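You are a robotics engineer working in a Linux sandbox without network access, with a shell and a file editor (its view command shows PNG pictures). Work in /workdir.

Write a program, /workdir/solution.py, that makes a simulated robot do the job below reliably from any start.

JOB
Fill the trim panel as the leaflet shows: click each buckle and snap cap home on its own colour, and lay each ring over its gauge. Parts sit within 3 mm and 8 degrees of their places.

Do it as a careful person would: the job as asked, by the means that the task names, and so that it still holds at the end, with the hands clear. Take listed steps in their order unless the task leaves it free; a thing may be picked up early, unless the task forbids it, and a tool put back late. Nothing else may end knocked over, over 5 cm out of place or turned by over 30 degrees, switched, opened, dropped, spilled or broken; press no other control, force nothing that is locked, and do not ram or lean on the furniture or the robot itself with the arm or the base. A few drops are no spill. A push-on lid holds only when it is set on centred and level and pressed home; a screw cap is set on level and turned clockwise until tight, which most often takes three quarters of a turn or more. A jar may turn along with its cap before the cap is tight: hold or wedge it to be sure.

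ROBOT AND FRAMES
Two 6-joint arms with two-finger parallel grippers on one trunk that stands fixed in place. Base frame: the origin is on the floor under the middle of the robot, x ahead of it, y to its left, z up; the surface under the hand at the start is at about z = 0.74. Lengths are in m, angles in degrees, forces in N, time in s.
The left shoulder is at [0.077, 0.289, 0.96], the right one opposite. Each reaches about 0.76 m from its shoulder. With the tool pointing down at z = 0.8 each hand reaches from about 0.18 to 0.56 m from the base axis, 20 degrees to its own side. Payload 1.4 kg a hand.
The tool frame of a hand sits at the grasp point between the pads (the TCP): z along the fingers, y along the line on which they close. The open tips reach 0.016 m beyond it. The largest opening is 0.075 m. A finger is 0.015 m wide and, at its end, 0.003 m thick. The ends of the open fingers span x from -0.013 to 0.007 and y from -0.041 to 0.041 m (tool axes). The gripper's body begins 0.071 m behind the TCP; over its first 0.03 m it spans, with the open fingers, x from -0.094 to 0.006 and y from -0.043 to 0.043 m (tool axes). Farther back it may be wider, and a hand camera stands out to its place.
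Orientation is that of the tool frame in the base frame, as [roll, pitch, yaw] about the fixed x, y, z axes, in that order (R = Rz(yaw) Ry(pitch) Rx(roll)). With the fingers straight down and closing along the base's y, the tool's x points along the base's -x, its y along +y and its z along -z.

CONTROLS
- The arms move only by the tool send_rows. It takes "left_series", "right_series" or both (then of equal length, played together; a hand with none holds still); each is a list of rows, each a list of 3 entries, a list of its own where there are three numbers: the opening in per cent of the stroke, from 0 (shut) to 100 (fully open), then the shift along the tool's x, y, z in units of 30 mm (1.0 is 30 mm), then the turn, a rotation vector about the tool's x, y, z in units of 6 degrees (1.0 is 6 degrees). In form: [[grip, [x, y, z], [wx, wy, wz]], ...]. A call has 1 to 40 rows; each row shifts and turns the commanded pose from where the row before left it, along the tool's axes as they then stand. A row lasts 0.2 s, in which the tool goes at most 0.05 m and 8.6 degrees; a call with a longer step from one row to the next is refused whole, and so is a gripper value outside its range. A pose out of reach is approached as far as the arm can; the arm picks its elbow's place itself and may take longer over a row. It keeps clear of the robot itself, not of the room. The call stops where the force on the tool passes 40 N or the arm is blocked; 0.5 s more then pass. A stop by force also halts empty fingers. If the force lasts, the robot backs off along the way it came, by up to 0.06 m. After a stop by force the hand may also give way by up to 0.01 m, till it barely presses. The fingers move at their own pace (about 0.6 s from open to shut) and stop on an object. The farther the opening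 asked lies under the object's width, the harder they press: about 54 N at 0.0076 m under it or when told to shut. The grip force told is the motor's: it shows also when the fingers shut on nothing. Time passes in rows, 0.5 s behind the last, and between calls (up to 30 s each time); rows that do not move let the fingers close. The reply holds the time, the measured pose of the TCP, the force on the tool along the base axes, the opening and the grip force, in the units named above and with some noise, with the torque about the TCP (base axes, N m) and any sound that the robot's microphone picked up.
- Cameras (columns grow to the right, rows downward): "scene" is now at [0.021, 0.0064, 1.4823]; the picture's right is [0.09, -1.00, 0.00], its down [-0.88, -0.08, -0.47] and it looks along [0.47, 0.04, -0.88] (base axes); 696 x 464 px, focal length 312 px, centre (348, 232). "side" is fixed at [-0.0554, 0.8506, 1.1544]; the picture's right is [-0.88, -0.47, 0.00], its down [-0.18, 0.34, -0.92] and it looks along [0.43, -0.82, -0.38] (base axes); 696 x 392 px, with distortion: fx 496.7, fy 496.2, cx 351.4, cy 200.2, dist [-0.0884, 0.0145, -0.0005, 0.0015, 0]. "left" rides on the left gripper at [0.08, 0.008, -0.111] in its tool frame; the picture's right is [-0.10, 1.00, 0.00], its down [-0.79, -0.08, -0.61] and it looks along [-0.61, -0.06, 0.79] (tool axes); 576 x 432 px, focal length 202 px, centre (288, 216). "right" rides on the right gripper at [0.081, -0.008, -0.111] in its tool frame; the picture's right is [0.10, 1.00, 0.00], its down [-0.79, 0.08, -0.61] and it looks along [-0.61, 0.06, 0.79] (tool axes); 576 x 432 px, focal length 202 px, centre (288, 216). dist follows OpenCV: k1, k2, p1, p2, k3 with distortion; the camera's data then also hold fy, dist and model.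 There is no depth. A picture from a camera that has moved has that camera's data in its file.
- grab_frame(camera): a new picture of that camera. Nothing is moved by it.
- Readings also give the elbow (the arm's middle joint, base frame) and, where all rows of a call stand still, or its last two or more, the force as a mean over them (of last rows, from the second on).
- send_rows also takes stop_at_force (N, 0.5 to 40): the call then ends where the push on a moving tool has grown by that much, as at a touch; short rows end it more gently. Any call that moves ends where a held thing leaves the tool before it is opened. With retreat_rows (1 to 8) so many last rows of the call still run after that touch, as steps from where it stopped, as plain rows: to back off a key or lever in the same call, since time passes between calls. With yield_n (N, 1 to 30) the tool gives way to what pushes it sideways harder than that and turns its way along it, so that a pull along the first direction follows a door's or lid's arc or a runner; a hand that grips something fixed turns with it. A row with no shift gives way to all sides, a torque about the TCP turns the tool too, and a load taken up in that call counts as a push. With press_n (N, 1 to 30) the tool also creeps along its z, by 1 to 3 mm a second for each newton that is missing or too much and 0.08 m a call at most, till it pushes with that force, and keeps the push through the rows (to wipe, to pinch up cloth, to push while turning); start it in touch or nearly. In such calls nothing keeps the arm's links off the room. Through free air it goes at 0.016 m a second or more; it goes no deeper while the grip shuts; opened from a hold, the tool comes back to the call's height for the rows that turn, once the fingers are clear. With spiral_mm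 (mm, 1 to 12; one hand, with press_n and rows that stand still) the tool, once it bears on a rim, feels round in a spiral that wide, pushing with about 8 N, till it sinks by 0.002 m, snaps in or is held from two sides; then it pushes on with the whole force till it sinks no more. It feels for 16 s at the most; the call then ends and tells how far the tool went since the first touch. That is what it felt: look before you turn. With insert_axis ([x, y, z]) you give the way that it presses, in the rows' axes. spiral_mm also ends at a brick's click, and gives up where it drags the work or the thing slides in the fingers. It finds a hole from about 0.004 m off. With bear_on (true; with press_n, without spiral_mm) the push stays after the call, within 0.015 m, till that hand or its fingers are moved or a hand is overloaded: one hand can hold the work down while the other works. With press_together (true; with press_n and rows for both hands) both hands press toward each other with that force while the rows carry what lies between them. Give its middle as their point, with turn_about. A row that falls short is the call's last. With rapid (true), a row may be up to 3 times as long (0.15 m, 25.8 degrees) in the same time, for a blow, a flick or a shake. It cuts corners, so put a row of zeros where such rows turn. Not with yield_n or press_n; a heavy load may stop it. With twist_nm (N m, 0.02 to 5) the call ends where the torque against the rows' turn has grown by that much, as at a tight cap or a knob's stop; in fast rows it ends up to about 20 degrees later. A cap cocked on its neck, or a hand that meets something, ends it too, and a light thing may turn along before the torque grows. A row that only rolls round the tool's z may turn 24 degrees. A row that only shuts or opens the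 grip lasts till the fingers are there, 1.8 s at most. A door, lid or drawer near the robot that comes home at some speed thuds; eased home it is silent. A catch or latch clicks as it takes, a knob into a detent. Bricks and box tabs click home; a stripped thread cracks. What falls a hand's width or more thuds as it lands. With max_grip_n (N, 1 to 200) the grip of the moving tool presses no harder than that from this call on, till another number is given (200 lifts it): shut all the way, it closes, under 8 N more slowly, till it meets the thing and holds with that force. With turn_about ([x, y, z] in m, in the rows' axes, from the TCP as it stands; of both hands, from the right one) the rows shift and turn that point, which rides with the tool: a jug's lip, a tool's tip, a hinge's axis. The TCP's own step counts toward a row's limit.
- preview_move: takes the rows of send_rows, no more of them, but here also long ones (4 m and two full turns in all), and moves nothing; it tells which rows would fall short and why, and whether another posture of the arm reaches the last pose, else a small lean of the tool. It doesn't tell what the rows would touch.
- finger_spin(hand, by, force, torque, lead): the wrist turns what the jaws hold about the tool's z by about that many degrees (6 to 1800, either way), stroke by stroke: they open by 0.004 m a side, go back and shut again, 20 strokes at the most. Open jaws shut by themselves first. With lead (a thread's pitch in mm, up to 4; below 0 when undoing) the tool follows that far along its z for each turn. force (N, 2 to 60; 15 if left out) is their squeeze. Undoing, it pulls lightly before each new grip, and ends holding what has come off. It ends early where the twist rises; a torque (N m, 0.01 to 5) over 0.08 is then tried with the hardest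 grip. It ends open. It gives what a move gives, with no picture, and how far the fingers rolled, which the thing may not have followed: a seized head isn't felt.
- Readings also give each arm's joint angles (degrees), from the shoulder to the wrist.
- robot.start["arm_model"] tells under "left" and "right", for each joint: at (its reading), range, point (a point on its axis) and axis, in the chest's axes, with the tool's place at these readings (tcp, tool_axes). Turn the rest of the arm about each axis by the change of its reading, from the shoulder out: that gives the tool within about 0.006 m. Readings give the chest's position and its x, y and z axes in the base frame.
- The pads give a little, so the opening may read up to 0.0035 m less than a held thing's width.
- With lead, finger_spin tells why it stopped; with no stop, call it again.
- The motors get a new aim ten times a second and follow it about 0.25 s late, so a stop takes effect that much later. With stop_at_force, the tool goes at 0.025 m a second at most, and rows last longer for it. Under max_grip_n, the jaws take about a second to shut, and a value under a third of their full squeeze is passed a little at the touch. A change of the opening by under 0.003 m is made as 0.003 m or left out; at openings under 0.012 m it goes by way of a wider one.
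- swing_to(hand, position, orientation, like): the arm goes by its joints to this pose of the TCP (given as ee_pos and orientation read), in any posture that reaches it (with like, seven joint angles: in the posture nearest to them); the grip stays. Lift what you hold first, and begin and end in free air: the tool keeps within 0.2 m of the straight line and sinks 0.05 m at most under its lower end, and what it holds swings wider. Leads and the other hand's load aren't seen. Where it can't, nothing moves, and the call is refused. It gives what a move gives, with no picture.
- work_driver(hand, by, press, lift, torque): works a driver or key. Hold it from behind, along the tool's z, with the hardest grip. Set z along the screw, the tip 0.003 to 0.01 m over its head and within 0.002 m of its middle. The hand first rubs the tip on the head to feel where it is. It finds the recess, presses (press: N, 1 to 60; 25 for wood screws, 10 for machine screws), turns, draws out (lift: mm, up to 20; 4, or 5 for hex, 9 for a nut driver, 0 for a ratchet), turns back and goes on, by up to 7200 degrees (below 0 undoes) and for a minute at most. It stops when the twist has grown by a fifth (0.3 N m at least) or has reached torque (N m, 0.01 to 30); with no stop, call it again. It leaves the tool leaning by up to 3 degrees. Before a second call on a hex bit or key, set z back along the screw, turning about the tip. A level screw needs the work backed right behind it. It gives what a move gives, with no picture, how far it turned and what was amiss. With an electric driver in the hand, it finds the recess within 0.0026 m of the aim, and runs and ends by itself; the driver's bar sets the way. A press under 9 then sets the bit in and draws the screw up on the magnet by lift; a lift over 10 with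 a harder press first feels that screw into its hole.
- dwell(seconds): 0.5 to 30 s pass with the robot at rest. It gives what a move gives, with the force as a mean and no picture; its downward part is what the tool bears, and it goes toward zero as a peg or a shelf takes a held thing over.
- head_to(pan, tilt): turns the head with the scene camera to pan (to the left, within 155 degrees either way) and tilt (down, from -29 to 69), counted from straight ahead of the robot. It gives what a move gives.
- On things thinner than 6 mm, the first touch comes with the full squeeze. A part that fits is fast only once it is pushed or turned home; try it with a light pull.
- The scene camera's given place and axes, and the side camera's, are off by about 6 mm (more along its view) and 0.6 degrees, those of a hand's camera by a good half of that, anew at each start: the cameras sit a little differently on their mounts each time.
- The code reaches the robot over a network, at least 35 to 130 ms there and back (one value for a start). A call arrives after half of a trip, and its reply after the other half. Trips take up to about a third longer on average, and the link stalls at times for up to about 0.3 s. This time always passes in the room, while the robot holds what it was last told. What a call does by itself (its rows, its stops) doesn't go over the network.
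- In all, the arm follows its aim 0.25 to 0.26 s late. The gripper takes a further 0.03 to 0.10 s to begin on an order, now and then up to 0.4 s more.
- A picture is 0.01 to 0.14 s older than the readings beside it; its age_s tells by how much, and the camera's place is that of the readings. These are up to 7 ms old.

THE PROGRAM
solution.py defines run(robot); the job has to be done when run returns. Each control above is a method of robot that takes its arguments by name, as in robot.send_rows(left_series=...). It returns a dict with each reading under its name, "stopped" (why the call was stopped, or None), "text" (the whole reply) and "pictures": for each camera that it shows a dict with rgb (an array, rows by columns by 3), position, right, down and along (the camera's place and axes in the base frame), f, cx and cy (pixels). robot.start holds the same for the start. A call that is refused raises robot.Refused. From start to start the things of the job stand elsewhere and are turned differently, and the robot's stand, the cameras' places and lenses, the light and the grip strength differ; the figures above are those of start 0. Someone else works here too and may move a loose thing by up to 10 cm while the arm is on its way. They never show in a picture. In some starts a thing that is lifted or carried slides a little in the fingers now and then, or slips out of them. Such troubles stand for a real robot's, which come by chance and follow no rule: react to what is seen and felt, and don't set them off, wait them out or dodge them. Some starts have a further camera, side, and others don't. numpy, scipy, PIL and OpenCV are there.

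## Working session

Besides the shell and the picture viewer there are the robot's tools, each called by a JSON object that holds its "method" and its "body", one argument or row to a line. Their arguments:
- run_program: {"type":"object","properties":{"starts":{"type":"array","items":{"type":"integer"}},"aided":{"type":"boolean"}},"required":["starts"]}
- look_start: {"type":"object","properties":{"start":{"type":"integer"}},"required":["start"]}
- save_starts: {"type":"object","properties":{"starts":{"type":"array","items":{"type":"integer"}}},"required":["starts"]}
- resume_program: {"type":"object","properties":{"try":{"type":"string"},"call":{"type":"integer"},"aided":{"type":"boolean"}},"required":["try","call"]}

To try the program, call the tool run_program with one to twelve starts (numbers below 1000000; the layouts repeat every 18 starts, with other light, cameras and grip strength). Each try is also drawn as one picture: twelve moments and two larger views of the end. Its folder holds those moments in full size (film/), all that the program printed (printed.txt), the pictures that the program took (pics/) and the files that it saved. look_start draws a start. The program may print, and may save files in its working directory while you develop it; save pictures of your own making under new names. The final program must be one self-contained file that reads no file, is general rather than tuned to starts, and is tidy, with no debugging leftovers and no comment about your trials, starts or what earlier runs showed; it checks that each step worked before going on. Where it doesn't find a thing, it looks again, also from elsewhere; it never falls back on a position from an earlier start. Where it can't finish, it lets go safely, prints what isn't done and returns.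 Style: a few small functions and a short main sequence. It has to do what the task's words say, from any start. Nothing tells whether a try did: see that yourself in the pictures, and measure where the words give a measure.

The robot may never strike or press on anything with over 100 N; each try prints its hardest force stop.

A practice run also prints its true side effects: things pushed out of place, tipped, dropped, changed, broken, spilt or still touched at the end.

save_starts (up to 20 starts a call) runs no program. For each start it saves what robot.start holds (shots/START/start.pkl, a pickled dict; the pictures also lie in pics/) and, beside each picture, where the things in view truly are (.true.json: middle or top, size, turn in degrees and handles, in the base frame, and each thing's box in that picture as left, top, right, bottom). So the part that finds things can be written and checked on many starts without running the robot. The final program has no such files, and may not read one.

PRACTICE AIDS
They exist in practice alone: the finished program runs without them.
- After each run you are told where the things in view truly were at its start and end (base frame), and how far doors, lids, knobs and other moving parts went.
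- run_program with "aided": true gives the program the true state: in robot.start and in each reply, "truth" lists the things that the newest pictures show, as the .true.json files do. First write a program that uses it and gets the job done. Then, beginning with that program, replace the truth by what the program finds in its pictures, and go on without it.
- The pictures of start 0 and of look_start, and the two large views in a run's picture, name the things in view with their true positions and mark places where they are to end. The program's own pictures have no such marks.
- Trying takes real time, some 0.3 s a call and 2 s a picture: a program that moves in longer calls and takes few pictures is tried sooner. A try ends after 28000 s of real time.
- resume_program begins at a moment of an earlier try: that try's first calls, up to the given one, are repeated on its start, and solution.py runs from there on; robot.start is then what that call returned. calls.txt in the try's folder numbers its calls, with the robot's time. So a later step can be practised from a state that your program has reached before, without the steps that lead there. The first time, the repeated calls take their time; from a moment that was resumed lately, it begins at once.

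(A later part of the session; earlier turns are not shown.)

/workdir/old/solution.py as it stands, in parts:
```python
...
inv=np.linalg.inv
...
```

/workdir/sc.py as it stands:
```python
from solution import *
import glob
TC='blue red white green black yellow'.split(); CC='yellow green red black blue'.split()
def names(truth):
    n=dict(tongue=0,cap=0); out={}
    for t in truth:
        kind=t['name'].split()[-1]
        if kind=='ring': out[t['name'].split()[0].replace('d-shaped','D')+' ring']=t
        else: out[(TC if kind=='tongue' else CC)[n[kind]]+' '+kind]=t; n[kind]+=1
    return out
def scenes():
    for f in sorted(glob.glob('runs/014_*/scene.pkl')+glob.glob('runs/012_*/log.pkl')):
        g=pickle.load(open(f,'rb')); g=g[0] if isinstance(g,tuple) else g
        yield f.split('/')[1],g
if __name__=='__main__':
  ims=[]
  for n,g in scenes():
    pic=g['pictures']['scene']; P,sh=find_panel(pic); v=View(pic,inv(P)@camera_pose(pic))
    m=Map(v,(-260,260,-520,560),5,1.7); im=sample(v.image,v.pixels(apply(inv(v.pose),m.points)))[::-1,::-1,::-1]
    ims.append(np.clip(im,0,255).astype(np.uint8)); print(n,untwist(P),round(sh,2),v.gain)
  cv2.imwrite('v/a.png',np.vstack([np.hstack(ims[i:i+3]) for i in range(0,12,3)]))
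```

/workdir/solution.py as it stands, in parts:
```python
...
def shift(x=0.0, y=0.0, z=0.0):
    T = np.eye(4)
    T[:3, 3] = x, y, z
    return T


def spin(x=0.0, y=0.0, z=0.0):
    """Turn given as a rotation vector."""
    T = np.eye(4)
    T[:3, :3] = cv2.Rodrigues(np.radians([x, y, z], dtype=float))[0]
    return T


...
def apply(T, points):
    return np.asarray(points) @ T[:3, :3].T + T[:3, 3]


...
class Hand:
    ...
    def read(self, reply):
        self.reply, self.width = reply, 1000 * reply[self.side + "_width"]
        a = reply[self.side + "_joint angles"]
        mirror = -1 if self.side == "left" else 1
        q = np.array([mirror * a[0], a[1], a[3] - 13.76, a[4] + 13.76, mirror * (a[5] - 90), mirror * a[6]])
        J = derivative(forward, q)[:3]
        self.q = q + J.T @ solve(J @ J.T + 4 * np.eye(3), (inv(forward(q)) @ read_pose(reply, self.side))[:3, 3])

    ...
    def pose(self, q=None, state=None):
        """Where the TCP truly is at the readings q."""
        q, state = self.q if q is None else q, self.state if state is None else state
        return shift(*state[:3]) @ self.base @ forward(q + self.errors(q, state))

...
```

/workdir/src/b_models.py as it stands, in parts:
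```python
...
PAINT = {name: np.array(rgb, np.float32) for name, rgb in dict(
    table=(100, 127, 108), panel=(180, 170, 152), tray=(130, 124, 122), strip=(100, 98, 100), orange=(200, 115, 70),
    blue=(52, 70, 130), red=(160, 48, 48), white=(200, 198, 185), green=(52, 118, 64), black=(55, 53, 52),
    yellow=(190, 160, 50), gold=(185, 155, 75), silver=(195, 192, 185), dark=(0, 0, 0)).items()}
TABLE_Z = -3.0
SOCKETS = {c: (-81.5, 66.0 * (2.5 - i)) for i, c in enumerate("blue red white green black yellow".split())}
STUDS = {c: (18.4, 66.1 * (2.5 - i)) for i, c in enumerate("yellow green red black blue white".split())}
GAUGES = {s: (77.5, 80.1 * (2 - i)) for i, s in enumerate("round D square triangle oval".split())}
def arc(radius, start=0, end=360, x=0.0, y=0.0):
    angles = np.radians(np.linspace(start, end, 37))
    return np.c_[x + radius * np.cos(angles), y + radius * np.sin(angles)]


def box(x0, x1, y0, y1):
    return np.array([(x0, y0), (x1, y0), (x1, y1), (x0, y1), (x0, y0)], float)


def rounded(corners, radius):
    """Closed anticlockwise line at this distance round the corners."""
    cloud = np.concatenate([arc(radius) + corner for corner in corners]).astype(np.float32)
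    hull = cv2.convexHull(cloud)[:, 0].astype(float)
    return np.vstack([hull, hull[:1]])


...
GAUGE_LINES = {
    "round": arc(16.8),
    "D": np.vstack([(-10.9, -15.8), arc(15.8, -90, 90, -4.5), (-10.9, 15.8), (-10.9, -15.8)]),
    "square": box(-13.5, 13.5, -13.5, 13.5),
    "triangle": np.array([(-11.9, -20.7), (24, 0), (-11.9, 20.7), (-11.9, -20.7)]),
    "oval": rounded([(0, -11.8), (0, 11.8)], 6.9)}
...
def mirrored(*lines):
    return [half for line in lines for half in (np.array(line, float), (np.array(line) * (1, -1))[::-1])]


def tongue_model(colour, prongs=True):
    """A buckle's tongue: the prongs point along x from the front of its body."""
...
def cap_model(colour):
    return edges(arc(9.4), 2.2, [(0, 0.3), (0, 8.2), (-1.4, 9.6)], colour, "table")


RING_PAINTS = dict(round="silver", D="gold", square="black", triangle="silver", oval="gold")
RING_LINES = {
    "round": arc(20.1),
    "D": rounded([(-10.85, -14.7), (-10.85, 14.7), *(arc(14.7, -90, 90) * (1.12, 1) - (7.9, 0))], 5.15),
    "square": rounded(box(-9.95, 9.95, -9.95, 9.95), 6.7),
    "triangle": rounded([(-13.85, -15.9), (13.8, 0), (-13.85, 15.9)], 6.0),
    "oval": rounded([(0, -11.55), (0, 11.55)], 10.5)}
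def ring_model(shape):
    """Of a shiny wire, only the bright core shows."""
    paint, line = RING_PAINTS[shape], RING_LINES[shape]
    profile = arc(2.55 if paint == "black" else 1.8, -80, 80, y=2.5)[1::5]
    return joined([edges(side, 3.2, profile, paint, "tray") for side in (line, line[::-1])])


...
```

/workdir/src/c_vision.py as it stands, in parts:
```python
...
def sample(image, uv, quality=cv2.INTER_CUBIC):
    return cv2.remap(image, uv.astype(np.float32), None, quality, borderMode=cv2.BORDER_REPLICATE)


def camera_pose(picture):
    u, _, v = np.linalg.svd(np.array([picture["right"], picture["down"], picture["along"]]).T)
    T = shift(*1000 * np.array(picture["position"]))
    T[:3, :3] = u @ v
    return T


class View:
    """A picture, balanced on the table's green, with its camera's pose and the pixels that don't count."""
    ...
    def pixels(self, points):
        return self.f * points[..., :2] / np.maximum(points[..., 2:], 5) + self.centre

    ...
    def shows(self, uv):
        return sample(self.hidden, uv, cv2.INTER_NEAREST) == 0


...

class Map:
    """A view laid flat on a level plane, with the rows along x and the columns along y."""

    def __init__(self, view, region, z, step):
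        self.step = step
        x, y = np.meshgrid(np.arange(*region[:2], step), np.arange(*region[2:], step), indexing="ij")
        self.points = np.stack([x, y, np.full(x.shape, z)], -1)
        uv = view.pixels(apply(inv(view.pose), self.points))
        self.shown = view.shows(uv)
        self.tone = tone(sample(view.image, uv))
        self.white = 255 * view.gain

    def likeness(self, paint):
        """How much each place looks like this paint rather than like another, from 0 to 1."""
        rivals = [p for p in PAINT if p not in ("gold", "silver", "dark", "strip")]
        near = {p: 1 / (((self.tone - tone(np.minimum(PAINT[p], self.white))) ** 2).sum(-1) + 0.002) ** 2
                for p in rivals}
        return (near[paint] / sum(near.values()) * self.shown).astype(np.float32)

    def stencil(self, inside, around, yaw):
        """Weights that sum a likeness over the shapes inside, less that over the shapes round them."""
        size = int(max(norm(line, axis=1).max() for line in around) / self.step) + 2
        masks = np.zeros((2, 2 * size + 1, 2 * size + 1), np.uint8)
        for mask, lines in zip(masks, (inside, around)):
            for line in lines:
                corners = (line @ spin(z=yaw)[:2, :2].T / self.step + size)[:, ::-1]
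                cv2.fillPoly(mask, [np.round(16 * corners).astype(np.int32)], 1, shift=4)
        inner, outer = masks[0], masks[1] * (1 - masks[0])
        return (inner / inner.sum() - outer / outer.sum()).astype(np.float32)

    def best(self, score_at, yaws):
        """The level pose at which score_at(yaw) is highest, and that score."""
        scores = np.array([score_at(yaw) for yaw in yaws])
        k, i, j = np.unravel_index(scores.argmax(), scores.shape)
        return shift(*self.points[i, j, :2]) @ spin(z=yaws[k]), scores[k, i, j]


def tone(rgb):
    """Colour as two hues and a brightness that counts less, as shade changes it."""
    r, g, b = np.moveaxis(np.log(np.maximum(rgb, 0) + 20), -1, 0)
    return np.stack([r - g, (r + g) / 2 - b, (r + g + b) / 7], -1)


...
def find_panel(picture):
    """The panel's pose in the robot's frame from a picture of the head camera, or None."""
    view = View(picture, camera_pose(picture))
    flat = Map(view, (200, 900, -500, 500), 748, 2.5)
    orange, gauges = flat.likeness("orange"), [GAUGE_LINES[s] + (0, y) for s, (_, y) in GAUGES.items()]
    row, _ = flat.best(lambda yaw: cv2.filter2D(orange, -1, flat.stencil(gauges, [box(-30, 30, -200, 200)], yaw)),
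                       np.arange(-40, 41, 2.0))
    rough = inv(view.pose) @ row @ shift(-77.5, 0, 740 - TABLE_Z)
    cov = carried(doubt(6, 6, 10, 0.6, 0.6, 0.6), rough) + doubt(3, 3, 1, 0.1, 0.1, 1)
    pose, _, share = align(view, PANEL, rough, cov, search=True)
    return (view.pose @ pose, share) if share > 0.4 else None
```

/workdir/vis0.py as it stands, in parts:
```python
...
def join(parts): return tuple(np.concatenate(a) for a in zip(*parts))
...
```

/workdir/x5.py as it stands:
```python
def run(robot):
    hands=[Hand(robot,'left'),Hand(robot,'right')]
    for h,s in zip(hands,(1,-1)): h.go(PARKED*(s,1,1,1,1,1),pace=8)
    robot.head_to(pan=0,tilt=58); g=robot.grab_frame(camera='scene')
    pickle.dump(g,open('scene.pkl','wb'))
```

View /workdir/v/a.png

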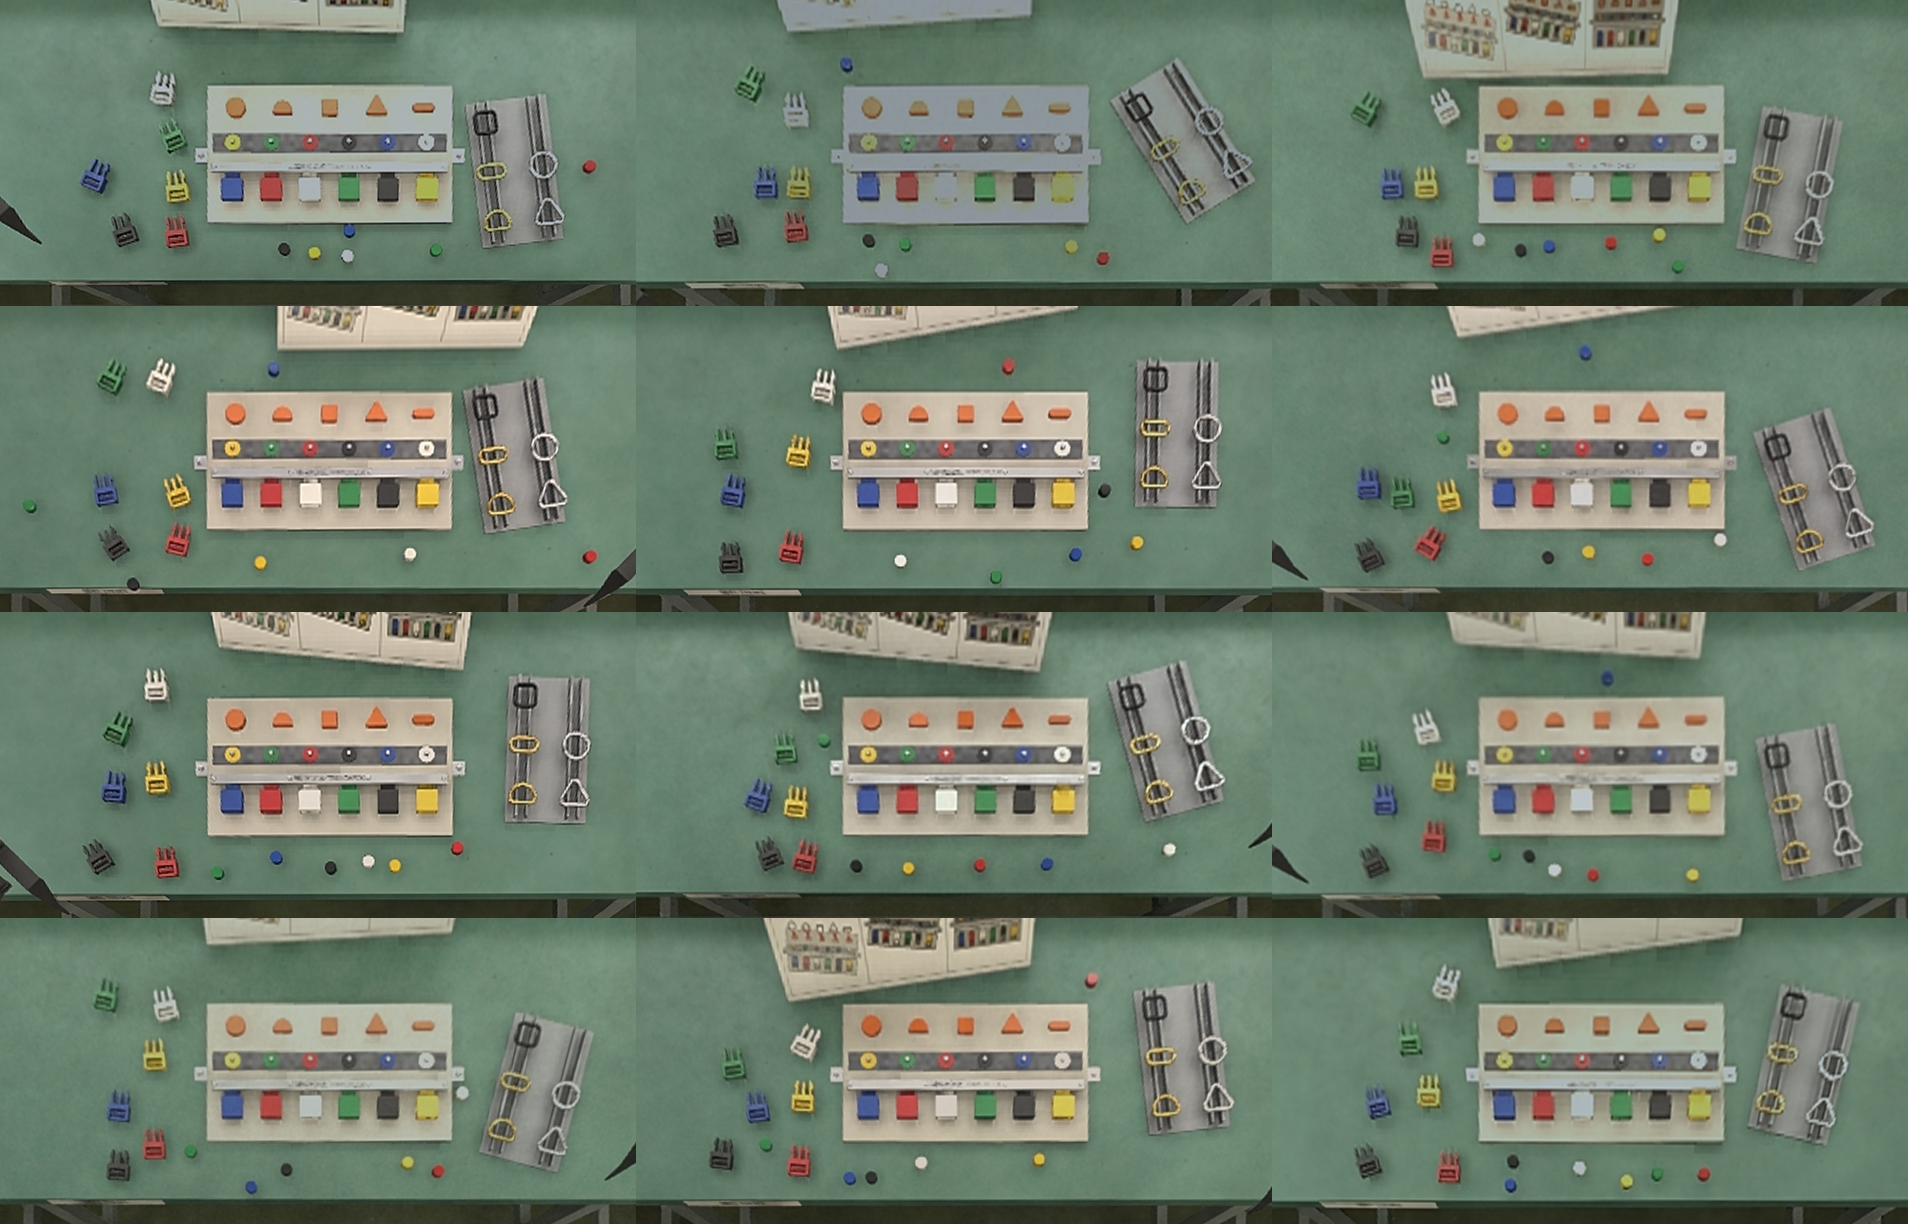

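```bash
cd /workdir; python - <<'E'
s=open('src/b_models.py').read()
s=s.replace('''    "D": rounded([(-10.85, -14.7), (-10.85, 14.7), *(arc(14.7, -90, 90) * (1.12, 1) - (7.9, 0))], 5.15),''','''    "D": rounded([(-9.55, -14.7), (-9.55, 14.7), *(arc(14.7, -90, 90) * (1.12, 1) - (6.6, 0))], 5.15),''')
s=s.replace('''rounded([(-13.85, -15.9), (13.8, 0), (-13.85, 15.9)], 6.0)''','''rounded([(-9.2, -15.9), (18.4, 0), (-9.2, 15.9)], 6.0)''')
s+='''

class Part:
    """A loose part. Its frame lies at its underside; pose is where it was last seen, goal where it belongs.
    grips are (place along x, turn) for the fingers, tip their height, turns the turns that leave it the same."""
    levels, turns, grips = (TABLE_Z,), (0,), ((0, 0),)

    def __init__(self, name, paint, model, goal):
        self.name, self.paint, self.model, self.goal = name, paint, model, goal
        self.pose, self.done = None, False

    def width(self, turn):
        return np.ptp(self.outline @ spin(z=turn)[:2, 1]) + 5 * isinstance(self, Ring)


class Tongue(Part):
    grips, tip, top = ((-13, 0),), 1.5, 9
    outline = np.vstack(mirrored([(-25, -17.1), (0, -17.1), (0, -13), (12, -14.5), (24, -11), (24, -9.5), (0, -9.5),
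                                  (0, -2.3), (21, -2.3)]))

    def __init__(self, colour):
        super().__init__(colour + " buckle", colour, tongue_model(colour), shift(*SOCKETS[colour], 0.7))


class Cap(Part):
    turns, tip, top, outline = range(0, 360, 15), 2.5, 6, arc(9.4)

    def __init__(self, colour):
        super().__init__(colour + " cap", colour, cap_model(colour), shift(*STUDS[colour], 3))


class Ring(Part):
    levels, tip, top = (RAIL_Z, TABLE_Z), -2.0, 2.5

    def __init__(self, shape):
        super().__init__(shape + " ring", RING_PAINTS[shape], ring_model(shape), shift(*GAUGES[shape], 0))
        self.outline = RING_LINES[shape]
        self.turns = range(0, 360, dict(round=15, square=90, triangle=120, oval=180, D=360)[shape])
        self.grips = dict(round=[(0, 0)], square=[(0, 0), (-7, 0)], oval=[(0, 0)],
                          triangle=[(-9.2, 0), (0, 30), (0, -30)], D=[(-8, t) for t in range(-24, 25, 12)])[shape]
'''
s=s.replace('TABLE_Z = -3.0','TABLE_Z, RAIL_Z = -3.0, 11.5')
open('src/b_models.py','w').write(s)
s=open('src/c_vision.py').read()
a=s.index('class Map:'); b=s.index('def tone(')
s=s[:a]+'''class Map:
    """A view laid flat on a level plane, with the rows along x and the columns along y."""

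    def __init__(self, view, region, z, step):
        self.step, self.white = step, 255 * view.gain
        self.x, self.y = np.meshgrid(np.arange(*region[:2], step), np.arange(*region[2:], step), indexing="ij")
        uv = view.pixels(apply(inv(view.pose), np.dstack([self.x, self.y, np.full(self.x.shape, z)])))
        self.shown, self.image = view.shows(uv), sample(view.image, uv)
        tones = tone(self.image)
        near = {name: 1 / (((tones - tone(np.minimum(paint, self.white))) ** 2).sum(-1) + 0.002) ** 2
                for name, paint in PAINT.items() if name not in ("gold", "silver", "dark", "strip")}
        self.like = {name: (n / sum(near.values()) * self.shown).astype(np.float32) for name, n in near.items()}

    def ridges(self, paint):
        """How much thin lines of this paint stand out, from -1 to 1."""
        step = np.minimum(PAINT[paint], self.white) - PAINT["tray"] * (1 if paint == "black" else 0.8)
        level = self.image @ (step / norm(step)).astype(np.float32)
        return np.tanh((level - cv2.GaussianBlur(level, (0, 0), 5 / self.step)) / 15) * self.shown

    def stencils(self, lines, yaw, solid=True):
        """Weights for the mean over these shapes and for the mean over the border round them."""
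        size = int((max(norm(line, axis=1).max() for line in lines) + 10) / self.step)
        inner = np.zeros((8 * size + 4, 8 * size + 4), np.uint8)
        corners = [np.round(4 * (line @ spin(z=yaw)[:2, :2].T / self.step + size) + 1.5)[:, ::-1].astype(np.int32)
                   for line in lines]
        cv2.fillPoly(inner, corners, 1) if solid else cv2.polylines(inner, corners, True, 1, int(14 / self.step))
        distance = cv2.distanceTransform(1 - inner, cv2.DIST_L2, 3) * self.step / 4
        masks = [cv2.resize(mask.astype(np.float32), None, fx=0.25, fy=0.25, interpolation=cv2.INTER_AREA)
                 for mask in (inner, (distance > 1.5) & (distance < (8 if solid else 5)))]
        return [mask / mask.sum() for mask in masks]

    def peaks(self, scores, yaws, count):
        """The highest of these scores, well apart, each with its level pose."""
        best, found = np.max(scores, axis=0), []
        for _ in range(count):
            at = np.unravel_index(best.argmax(), best.shape)
            yaw = yaws[np.argmax([score[at] for score in scores])]
            found.append((best[at], shift(self.x[at], self.y[at]) @ spin(z=yaw)))
            best[np.hypot(self.x - self.x[at], self.y - self.y[at]) < 20] = -1
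        return found

    def matches(self, part, avoid, count=2):
        """The places that look most like the part, apart from the places to avoid."""
        allowed = np.all([np.hypot(self.x - x, self.y - y) > reach for x, y, reach in avoid], axis=0)
        on_panel = (abs(self.x) < 120) & (abs(self.y) < 212)
        ground = self.like["table"] + self.like["tray"] * 0.5 + self.like["panel"] * on_panel * 0.8
        yaws, scores = np.arange(0, [*part.turns, 360][1] - 5, 10.0), []
        ridges = self.ridges(part.paint) if isinstance(part, Ring) else None
        for yaw in yaws:
            inner, border = self.stencils([part.outline], yaw, ridges is None)
            if ridges is None:
                score = cv2.filter2D(self.like[part.paint], -1, inner - border) * (cv2.filter2D(ground, -1, border) + 0.3)
            else:
                score = cv2.filter2D(ridges, -1, inner - border)
            scores.append(score * allowed)
        return self.peaks(scores, yaws, count)


'''+s[b:]
s=s.replace('''    orange, gauges = flat.likeness("orange"), [GAUGE_LINES[s] + (0, y) for s, (_, y) in GAUGES.items()]
    row, _ = flat.best(lambda yaw: cv2.filter2D(orange, -1, flat.stencil(gauges, [box(-30, 30, -200, 200)], yaw)),
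                       np.arange(-40, 41, 2.0))
''','''    gauges, yaws = [GAUGE_LINES[s] + (0, y) for s, (_, y) in GAUGES.items()], np.arange(-40, 41, 2.0)
    scores = [cv2.filter2D(flat.like["orange"], -1, np.subtract(*flat.stencils(gauges, yaw))) for yaw in yaws]
    row = flat.peaks(scores, yaws, 1)[0][1]
''')
open('src/c_vision.py','w').write(s)
E
cat src/[a-d]*.py xl.py x5.py > solution.py
cat > sc2.py <<'E'
from sc import *
parts=[Tongue(c) for c in SOCKETS]+[Cap(c) for c in STUDS]+[Ring(s) for s in GAUGES]
for n,g in scenes():
    pic=g['pictures']['scene']; t=time.time(); P,sh=find_panel(pic); v=View(pic,inv(P)@camera_pose(pic)); T=names(g['truth']); out=[]
    P0=shift(P[0,3],P[1,3],743)
    maps={}
    for p in parts:
        z=p.levels[0]+p.top
        if z not in maps: maps[z]=Map(v,(-260,260,-620,620),z,2)
        avoid=[(*SOCKETS.get(p.paint,(0,0))+np.array((20,0)),30),(*STUDS.get(p.paint,(0,0)),15)]
        t0=T.get(p.name.replace('buckle','tongue'))
        if isinstance(p,Cap): avoid.append((*apply(inv(P0),1000*np.array(T[p.paint+' tongue']['centre']))[:2],35))
        (s1,A),(s2,B)=maps[z].matches(p,avoid)
        e=0 if t0 is None else norm(apply(inv(P0),1000*np.array(t0['centre']))[:2]-A[:2,3])
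        dy=0 if t0 is None or len(p.turns)>4 else (np.degrees(np.arctan2(A[1,0],A[0,0]))-t0['yaw']-90+180/len(p.turns))%(360/len(p.turns))-180/len(p.turns)
        out.append('%s%s %d/%d%s'%(p.name[:3],p.name.split()[1][0],100*s1,100*s2,' !!e%d y%d'%(e,dy) if e>22 or abs(dy)>12 else ''))
    print(n[4:],'%.1fs'%(time.time()-t),round(sh,2),' '.join(out))
E
python sc2.py
```

```text
start0 7.6s 0.96 blub 54/41 redb 27/27 whib 62/44 greb 33/33 !!e499 y106 blab 80/72 !!e253 y-159 yelb 26/25 yelc 80/4 grec 113/14 redc 66/2 blac 110/51 bluc 94/9 whic 108/53 rour 123/78 D rr 118/104 squr 139/116 trir 107/81 ovar 117/86
start15 6.9s 0.95 blub 49/39 redb 30/30 !!e39 y-177 whib 33/31 !!e100 y77 greb 36/33 blab 79/53 yelb 20/17 yelc 14/3 grec 108/27 redc 82/8 blac 105/34 bluc 77/21 whic 55/28 rour 112/75 D rr 89/88 !!e91 y118 squr 118/105 trir 118/72 ovar 94/93 !!e101 y-82
start6 5.0s 0.95 blub 49/42 redb 24/23 !!e36 y-170 whib 51/45 greb 33/33 !!e594 y70 blab 79/54 yelb 20/19 !!e46 y177 yelc 27/6 grec 112/28 redc 68/6 blac 110/38 bluc 107/17 whic 103/64 rour 128/88 D rr 121/120 !!e115 y-89 squr 134/89 trir 145/78 ovar 127/97
start1 4.9s 0.94 blub 68/55 redb 39/37 !!e24 y-176 whib 40/33 greb 49/36 blab 82/61 yelb 40/37 !!e26 y180 yelc 87/6 grec 100/16 redc 81/8 blac 81/38 bluc 76/20 whic 83/44 rour 122/78 D rr 114/113 !!e117 y91 squr 126/94 trir 132/92 ovar 131/107
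start13 4.8s 0.95 blub 69/52 redb 38/37 whib 51/39 greb 43/35 blab 80/54 yelb 41/34 yelc 83/3 grec 116/16 redc 40/2 blac 101/40 bluc 113/11 whic 104/53 rour 130/72 D rr 112/104 squr 138/99 trir 116/86 ovar 117/104
start14 4.7s 0.96 blub 71/54 redb 30/28 whib 56/49 greb 41/28 blab 85/71 yelb 40/37 yelc 71/3 grec 86/7 redc 76/3 blac 113/69 bluc 100/10 whic 96/31 rour 120/71 D rr 110/107 squr 141/98 trir 121/90 ovar 103/99
start16 4.7s 0.95 blub 62/44 redb 40/37 whib 51/43 greb 44/37 blab 77/54 yelb 40/33 yelc 89/8 grec 110/11 redc 88/9 blac 105/38 bluc 111/7 whic 100/51 rour 129/79 D rr 127/103 squr 138/99 trir 128/93 ovar 138/99
start2 4.7s 0.94 blub 61/50 redb 28/27 !!e23 y-176 whib 48/41 greb 33/30 blab 81/61 yelb 39/36 yelc 76/5 grec 79/3 redc 72/5 blac 107/60 bluc 110/4 whic 103/48 rour 136/76 D rr 126/115 squr 128/90 trir 135/85 ovar 128/100
start25 4.7s 0.93 blub 63/52 redb 25/24 !!e22 y-165 whib 60/44 greb 32/31 !!e279 y127 blab 86/67 yelb 33/30 yelc 29/3 grec 108/3 redc 59/1 blac 103/74 bluc 85/3 whic 108/51 rour 133/70 D rr 119/105 squr 134/101 trir 126/76 ovar 117/110
start29 5.0s 0.95 blub 59/51 redb 25/25 !!e25 y-172 whib 66/46 greb 35/35 !!e317 y153 blab 85/61 yelb 31/31 !!e34 y-173 yelc 35/4 grec 114/7 redc 74/0 blac 108/45 bluc 112/4 whic 99/60 rour 139/81 D rr 129/117 !!e122 y85 squr 136/92 trir 129/83 ovar 120/98
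start5 5.2s 0.95 blub 58/50 redb 31/31 !!e29 y174 whib 45/41 greb 34/34 !!e170 y133 blab 79/55 yelb 38/36 yelc 81/8 grec 112/14 redc 6/6 blac 109/40 bluc 114/11 whic 101/52 rour 134/85 D rr 140/115 squr 130/85 trir 133/93 ovar 132/117
start8 4.8s 0.93 blub 44/39 redb 22/21 !!e23 y-178 whib 51/50 !!e27 y0 greb 34/34 !!e452 y43 blab 80/61 yelb 26/25 yelc 30/5 grec 110/5 redc 58/0 blac 106/39 bluc 105/0 whic 112/69 rour 129/73 D rr 126/116 squr 130/92 trir 126/77 ovar 120/90
start9 5.2s 0.95 blub 59/50 redb 27/27 !!e22 y-175 whib 58/44 greb 40/35 blab 85/59 yelb 26/25 !!e29 y-177 yelc 24/6 grec 85/3 redc 75/2 blac 112/27 bluc 115/3 whic 88/45 rour 126/78 D rr 118/108 !!e109 y90 squr 137/88 trir 95/81 ovar 115/88
```

```bash
cd /workdir; python - <<'E'
s=open('src/c_vision.py').read()
a=s.index('        tones = tone(self.image)'); b=s.index('    def ridges(')
s=s[:a]+'''        tones = tone(self.image)
        near = {name: sum(1 / (norm(tones - tone(np.minimum(PAINT[name] * shade, self.white)), axis=-1) ** 2 + 0.003) ** 2
                          for shade in shades) for name, shades in SHADES.items()}
        self.like = {name: (n / sum(near.values()) * self.shown).astype(np.float32) for name, n in near.items()}

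'''+s[b:]
a=s.index('    def stencils('); b=s.index('    def peaks(')
s=s[:a]+'''    def stencil(self, lines, yaw, solid=True):
        """How much of each pixel these shapes cover, and weights for a window round them."""
        size = int((max(norm(line, axis=1).max() for line in lines) + 12) / self.step)
        shape = np.zeros((8 * size + 4, 8 * size + 4), np.uint8)
        corners = [np.round(4 * (line @ spin(z=yaw)[:2, :2].T / self.step + size) + 1.5)[:, ::-1].astype(np.int32)
                   for line in lines]
        cv2.fillPoly(shape, corners, 1) if solid else cv2.polylines(shape, corners, True, 1, int(18 / self.step))
        window = cv2.distanceTransform(1 - shape, cv2.DIST_L2, 3) * self.step / 4 < 11
        shape, window = (cv2.resize(mask.astype(np.float32), None, fx=0.25, fy=0.25, interpolation=cv2.INTER_AREA)
                         for mask in (shape, window))
        return cv2.GaussianBlur(shape, (0, 0), 1.2 / self.step), window / window.sum()

'''+s[b:]
a=s.index('        ground = self.like["table"]'); b=s.index('def tone(')
s=s[:a]+'''        ground = self.like["table"] + self.like["tray"] * 0.5 + self.like["panel"] * on_panel + ~self.shown
        solid, yaws = not isinstance(part, Ring), np.arange(0, [*part.turns, 360][1] - 5, 10.0)
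        clue = self.like[part.paint] if solid else self.ridges(part.paint)
        setting = np.minimum(cv2.GaussianBlur(ground, (0, 0), 20 / self.step) + (0.4 if solid else 1), 1) * allowed
        return self.peaks([correlation(clue, *self.stencil([part.outline], yaw, solid)) * setting for yaw in yaws],
                          yaws, count)


def correlation(image, shape, window):
    shape = shape - (shape * window).sum()
    spread = cv2.filter2D(image ** 2, -1, window) - cv2.filter2D(image, -1, window) ** 2
    return cv2.filter2D(image, -1, shape * window) / np.sqrt((spread + 0.015) * (shape ** 2 * window).sum())


'''+s[b:]
s=s.replace('''cv2.filter2D(flat.like["orange"], -1, np.subtract(*flat.stencils(gauges, yaw)))''','''correlation(flat.like["orange"], *flat.stencil(gauges, yaw))''')
open('src/c_vision.py','w').write(s)
s=open('src/b_models.py').read()
s=s.replace('TABLE_Z, RAIL_Z','''SHADES = dict(table=(0.55, 0.75, 1), panel=(0.8, 1), tray=(0.85, 1.1), orange=(1,), white=(0.9, 1.15), black=(0.5, 1.1),
              **dict.fromkeys(("blue", "red", "green", "yellow"), (0.4, 0.7, 1, 1.3)))
TABLE_Z, RAIL_Z''')
open('src/b_models.py','w').write(s)
E
cat src/[a-d]*.py xl.py x5.py > solution.py; python sc2.py
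```

```text
start0 8.7s 0.96 blub 74/58 redb 64/64 whib 64/58 greb 51/49 blab 74/74 yelb 62/54 yelc 93/24 grec 89/17 redc 90/14 blac 90/51 bluc 91/17 whic 90/53 rour 51/45 !!e441 y0 D rr 45/45 !!e458 y-7 squr 60/58 trir 46/45 !!e320 y53 ovar 46/46
start15 8.1s 0.95 blub 75/64 redb 69/67 !!e34 y173 whib 58/57 greb 52/48 blab 81/66 yelb 59/53 yelc 82/26 grec 90/40 redc 91/30 blac 86/45 bluc 86/38 whic 85/51 rour 48/48 !!e481 y0 D rr 51/42 !!e607 y58 squr 52/51 trir 48/43 ovar 49/46 !!e101 y88
start6 8.7s 0.95 blub 78/67 redb 64/64 whib 64/60 greb 48/47 !!e592 y80 blab 74/64 yelb 59/57 yelc 86/66 grec 91/45 redc 91/30 blac 84/54 bluc 91/32 whic 90/68 rour 56/52 D rr 58/54 squr 67/50 trir 64/50 ovar 64/53
start1 8.6s 0.94 blub 82/67 redb 68/68 !!e24 y-176 whib 53/49 greb 57/50 blab 81/71 yelb 64/63 !!e20 y100 yelc 91/29 grec 82/24 redc 89/30 blac 82/45 bluc 85/25 whic 92/53 rour 48/45 !!e436 y0 D rr 46/44 !!e436 y51 squr 57/42 trir 50/47 ovar 52/49 !!e215 y81
start13 8.4s 0.95 blub 78/62 redb 68/64 whib 58/53 greb 58/49 blab 80/65 yelb 65/57 yelc 90/28 grec 90/27 redc 85/17 blac 87/47 bluc 89/15 whic 91/58 rour 50/46 !!e477 y0 D rr 46/45 !!e496 y1 squr 61/44 trir 47/45 !!e233 y-29 ovar 47/47 !!e256 y21
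start14 9.9s 0.96 blub 80/65 redb 66/60 whib 60/53 greb 58/43 blab 85/72 yelb 69/62 yelc 92/23 grec 86/9 redc 91/7 blac 86/85 !!e528 y0 bluc 90/12 whic 90/51 rour 53/47 !!e498 y0 D rr 55/48 !!e394 y82 squr 65/61 trir 51/49 ovar 47/47 !!e261 y72
start16 10.4s 0.95 blub 72/57 redb 66/61 whib 57/52 greb 53/51 blab 81/66 yelb 66/55 yelc 91/33 grec 86/26 redc 92/31 blac 87/47 bluc 89/26 whic 90/57 rour 44/44 D rr 46/45 squr 60/49 trir 44/43 !!e396 y-58 ovar 56/46
start2 9.8s 0.94 blub 80/65 redb 66/63 whib 58/56 !!e440 y85 greb 54/49 blab 77/67 yelb 66/58 yelc 91/33 grec 85/17 redc 90/30 blac 86/59 bluc 90/10 whic 93/55 rour 53/48 D rr 49/49 squr 59/42 trir 57/48 ovar 54/48
start25 8.4s 0.93 blub 82/68 redb 66/66 !!e22 y-175 whib 67/63 greb 52/48 blab 81/72 yelb 65/59 yelc 82/31 grec 92/16 redc 88/15 blac 87/76 !!e492 y0 bluc 91/9 whic 92/57 rour 59/56 D rr 59/52 squr 63/59 trir 58/50 ovar 61/53
start29 8.5s 0.96 blub 81/69 redb 69/66 !!e25 y-172 whib 67/60 greb 52/49 blab 78/68 yelb 65/61 yelc 87/11 grec 91/13 redc 89/5 blac 81/48 bluc 92/8 whic 89/61 rour 55/54 D rr 51/49 squr 66/44 trir 55/48 ovar 56/47
start5 8.9s 0.95 blub 78/68 redb 68/67 whib 58/57 !!e452 y117 greb 53/48 blab 80/67 yelb 69/63 yelc 92/35 grec 90/15 redc 48/28 blac 83/51 bluc 91/16 whic 92/60 rour 55/52 D rr 56/47 squr 61/45 trir 55/47 ovar 57/53 !!e463 y-6
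start8 8.6s 0.93 blub 75/65 redb 61/59 !!e21 y-178 whib 60/58 !!e242 y20 greb 52/50 blab 75/67 yelb 61/58 yelc 81/14 grec 90/15 redc 90/8 blac 83/41 bluc 91/3 whic 90/65 rour 56/55 !!e492 y0 D rr 57/48 squr 66/50 trir 54/49 ovar 58/49
start9 8.8s 0.95 blub 80/68 redb 67/66 whib 67/56 greb 60/50 blab 78/68 yelb 61/60 yelc 76/22 grec 85/8 redc 90/9 blac 85/49 bluc 90/5 whic 89/56 rour 53/51 !!e494 y0 D rr 47/46 !!e515 y-70 squr 63/49 trir 47/46 !!e350 y-40 ovar 51/51
```

```bash
cd /workdir; cat > sc3.py <<'E'
from sc import *
rows=[]
for n,g in list(scenes())[1:8:3]:
    pic=g['pictures']['scene']; P,sh=find_panel(pic); v=View(pic,inv(P)@camera_pose(pic))
    m=Map(v,(-220,200,220,460),6,1.5); r=Map(v,(-220,200,-470,-230),14,1.5)
    g8=lambda a:cv2.cvtColor(np.clip(a*255,0,255).astype(np.uint8),cv2.COLOR_GRAY2BGR)
    c8=lambda a:np.clip(a,0,255).astype(np.uint8)[...,::-1]
    rows.append(np.hstack([i[::-1,::-1] for i in [c8(m.image)]+[g8(m.like[c]) for c in('red','white','green','yellow','black')]+[c8(r.image)]+[g8(r.ridges(p)/2+.5) for p in('silver','gold','black')]]))
cv2.imwrite('v/a.png',np.vstack(rows))
E
python sc3.py
```

```text
(no output)
```

View /workdir/v/a.png

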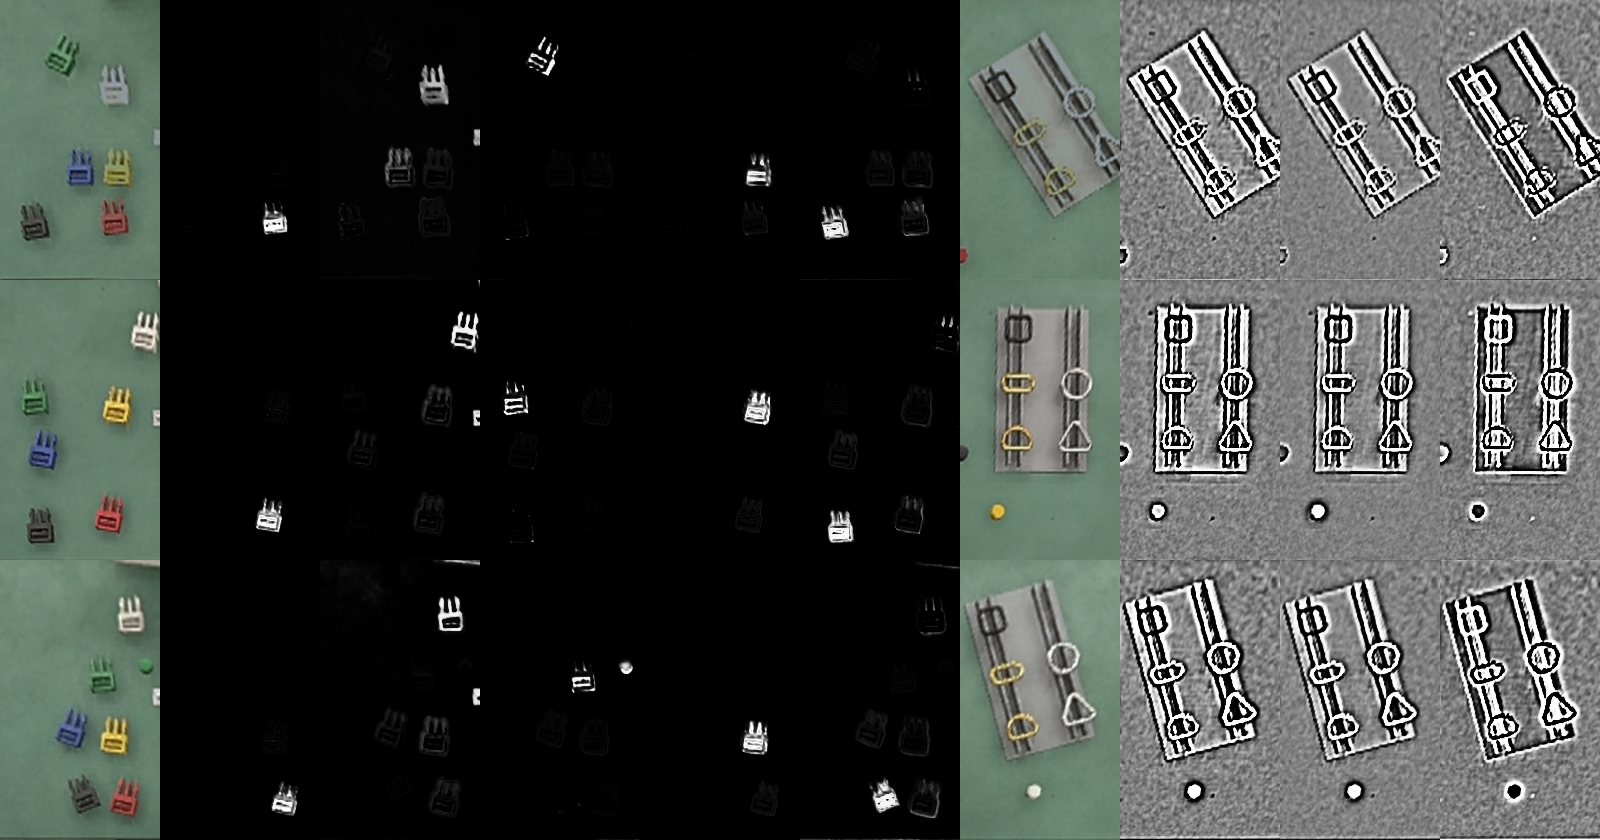

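```bash
cd /workdir; python - <<'E'
s=open('src/c_vision.py').read()
a=s.index('    def ridges('); b=s.index('    def stencil(')
s=s[:a]+'''    def ridges(self, paint):
        """How much thin wires of this paint stand out, from -1 to 1."""
        level = self.image @ np.float32(dict(gold=(0.5, 0.5, -1), silver=(0.3, 0, 0.7), black=(-0.6, -0.3, -0.6))[paint])
        return np.tanh((level - cv2.GaussianBlur(level, (0, 0), 7 / self.step)) / 45) * self.shown

'''+s[b:]
s=s.replace('''self.stencil([part.outline], yaw, solid)''','''self.stencil([part.outline, *part.holes], yaw, solid)''')
s=s.replace("(spread + 0.015)","(spread + 0.05)")
s=s.replace('''        ground = self.like["table"] + self.like["tray"] * 0.5 + self.like["panel"] * on_panel + ~self.shown
''','''        ground = self.like["table"] + self.like["tray"] + self.like["panel"] * on_panel + ~self.shown
''').replace('''+ (0.4 if solid else 1), 1)''','''+ 0.5, 1)''')
open('src/c_vision.py','w').write(s)
s=open('src/b_models.py').read()
s=s.replace("levels, turns, grips = (TABLE_Z,), (0,), ((0, 0),)","levels, turns, grips, holes = (TABLE_Z,), (0,), ((0, 0),), ()")
s=s.replace('''    grips, tip, top = ((-13, 0),), 1.5, 9
    outline = np.vstack(mirrored([(-25, -17.1), (0, -17.1), (0, -13), (12, -14.5), (24, -11), (24, -9.5), (0, -9.5),
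                                  (0, -2.3), (21, -2.3)]))''','''    grips, tip, top, holes = ((-13, 0),), 1.5, 9, [box(-13, -9.5, -12, 12)]
    outline = np.vstack(mirrored([(-28, -17.1), (0, -17.1), (0, -13), (12, -14.5), (22, -12), (22, -9), (0, -9),
                                  (0, -2.5), (19, -2.5)]))''')
open('src/b_models.py','w').write(s)
E
cat src/[a-d]*.py xl.py x5.py > solution.py; python sc2.py
```

```text
start0 9.6s 0.96 blub 67/51 redb 59/52 whib 69/52 greb 42/37 blab 68/64 !!e251 y-159 yelb 57/44 yelc 84/24 grec 81/15 redc 82/12 blac 80/47 bluc 83/15 whic 82/48 rour 49/28 D rr 63/48 squr 65/50 trir 45/32 ovar 57/43
start15 8.2s 0.95 blub 69/55 redb 63/57 whib 57/53 greb 44/34 blab 68/56 yelb 52/42 yelc 68/24 grec 82/36 redc 83/27 blac 76/45 bluc 78/35 whic 72/44 rour 43/33 D rr 44/40 squr 45/42 trir 48/33 ovar 36/35
start6 8.9s 0.95 blub 67/57 redb 58/54 whib 60/56 greb 36/33 blab 60/52 yelb 51/43 yelc 73/44 grec 83/38 redc 82/32 blac 72/54 bluc 83/29 whic 82/62 rour 59/32 D rr 62/49 squr 70/39 trir 65/37 ovar 58/44
start1 8.7s 0.94 blub 71/60 redb 64/60 whib 60/45 greb 50/36 blab 68/58 yelb 63/56 yelc 83/30 grec 75/22 redc 82/33 blac 75/55 bluc 75/23 whic 82/47 rour 52/35 D rr 73/52 squr 59/42 trir 55/40 ovar 67/44
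start13 8.7s 0.95 blub 72/57 redb 67/58 whib 65/45 greb 50/39 blab 71/57 yelb 66/53 yelc 82/25 grec 83/18 redc 73/12 blac 77/57 bluc 82/14 whic 83/52 rour 54/35 D rr 70/52 squr 63/41 trir 47/38 ovar 64/43
start14 8.1s 0.96 blub 76/59 redb 65/54 whib 67/51 greb 49/38 blab 74/63 yelb 68/57 yelc 82/18 grec 75/8 redc 82/7 blac 78/75 !!e528 y0 bluc 82/11 whic 82/46 rour 54/35 D rr 71/54 squr 68/57 trir 57/38 ovar 67/49
start16 8.8s 0.95 blub 67/52 redb 66/56 whib 63/45 greb 47/35 blab 71/57 yelb 68/52 yelc 82/36 grec 79/17 redc 84/34 blac 77/57 bluc 82/27 whic 81/53 rour 51/29 D rr 72/53 squr 66/46 trir 51/35 ovar 73/44
start2 8.9s 0.94 blub 68/57 redb 59/55 whib 62/47 greb 42/37 blab 65/58 yelb 65/56 yelc 82/33 grec 74/10 redc 81/31 blac 75/59 bluc 82/10 whic 84/50 rour 62/35 D rr 64/48 squr 60/40 trir 63/38 ovar 56/42
start25 9.7s 0.93 blub 70/59 redb 60/55 whib 72/52 greb 39/33 blab 66/61 yelb 62/53 yelc 69/28 grec 83/9 redc 78/13 blac 78/63 !!e492 y0 bluc 81/8 whic 83/51 rour 65/34 D rr 63/50 squr 67/56 trir 61/37 ovar 58/46
start29 9.2s 0.96 blub 67/58 redb 58/55 whib 69/55 greb 40/34 blab 64/57 yelb 57/51 yelc 74/12 grec 83/11 redc 80/5 blac 70/54 bluc 84/9 whic 80/54 rour 60/29 D rr 67/50 squr 71/46 trir 58/37 ovar 59/42
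start5 12.1s 0.95 blub 67/59 redb 62/57 whib 61/49 greb 42/37 blab 67/57 yelb 65/56 yelc 83/37 grec 82/13 redc 32/29 blac 73/53 bluc 83/14 whic 83/55 rour 62/34 D rr 72/51 squr 62/38 trir 60/37 ovar 62/46
start8 11.0s 0.93 blub 60/52 redb 52/48 whib 65/55 greb 40/39 blab 57/52 yelb 54/42 yelc 69/11 grec 82/9 redc 80/5 blac 71/48 bluc 82/3 whic 82/59 rour 60/35 D rr 50/46 squr 71/42 trir 58/38 ovar 41/37 !!e176 y-67
start9 9.0s 0.95 blub 68/60 redb 58/53 whib 69/56 greb 51/39 blab 64/57 yelb 51/44 yelc 60/22 grec 75/5 redc 81/7 blac 74/55 bluc 83/6 whic 79/45 rour 53/28 D rr 62/50 squr 69/39 trir 42/34 ovar 60/42
```

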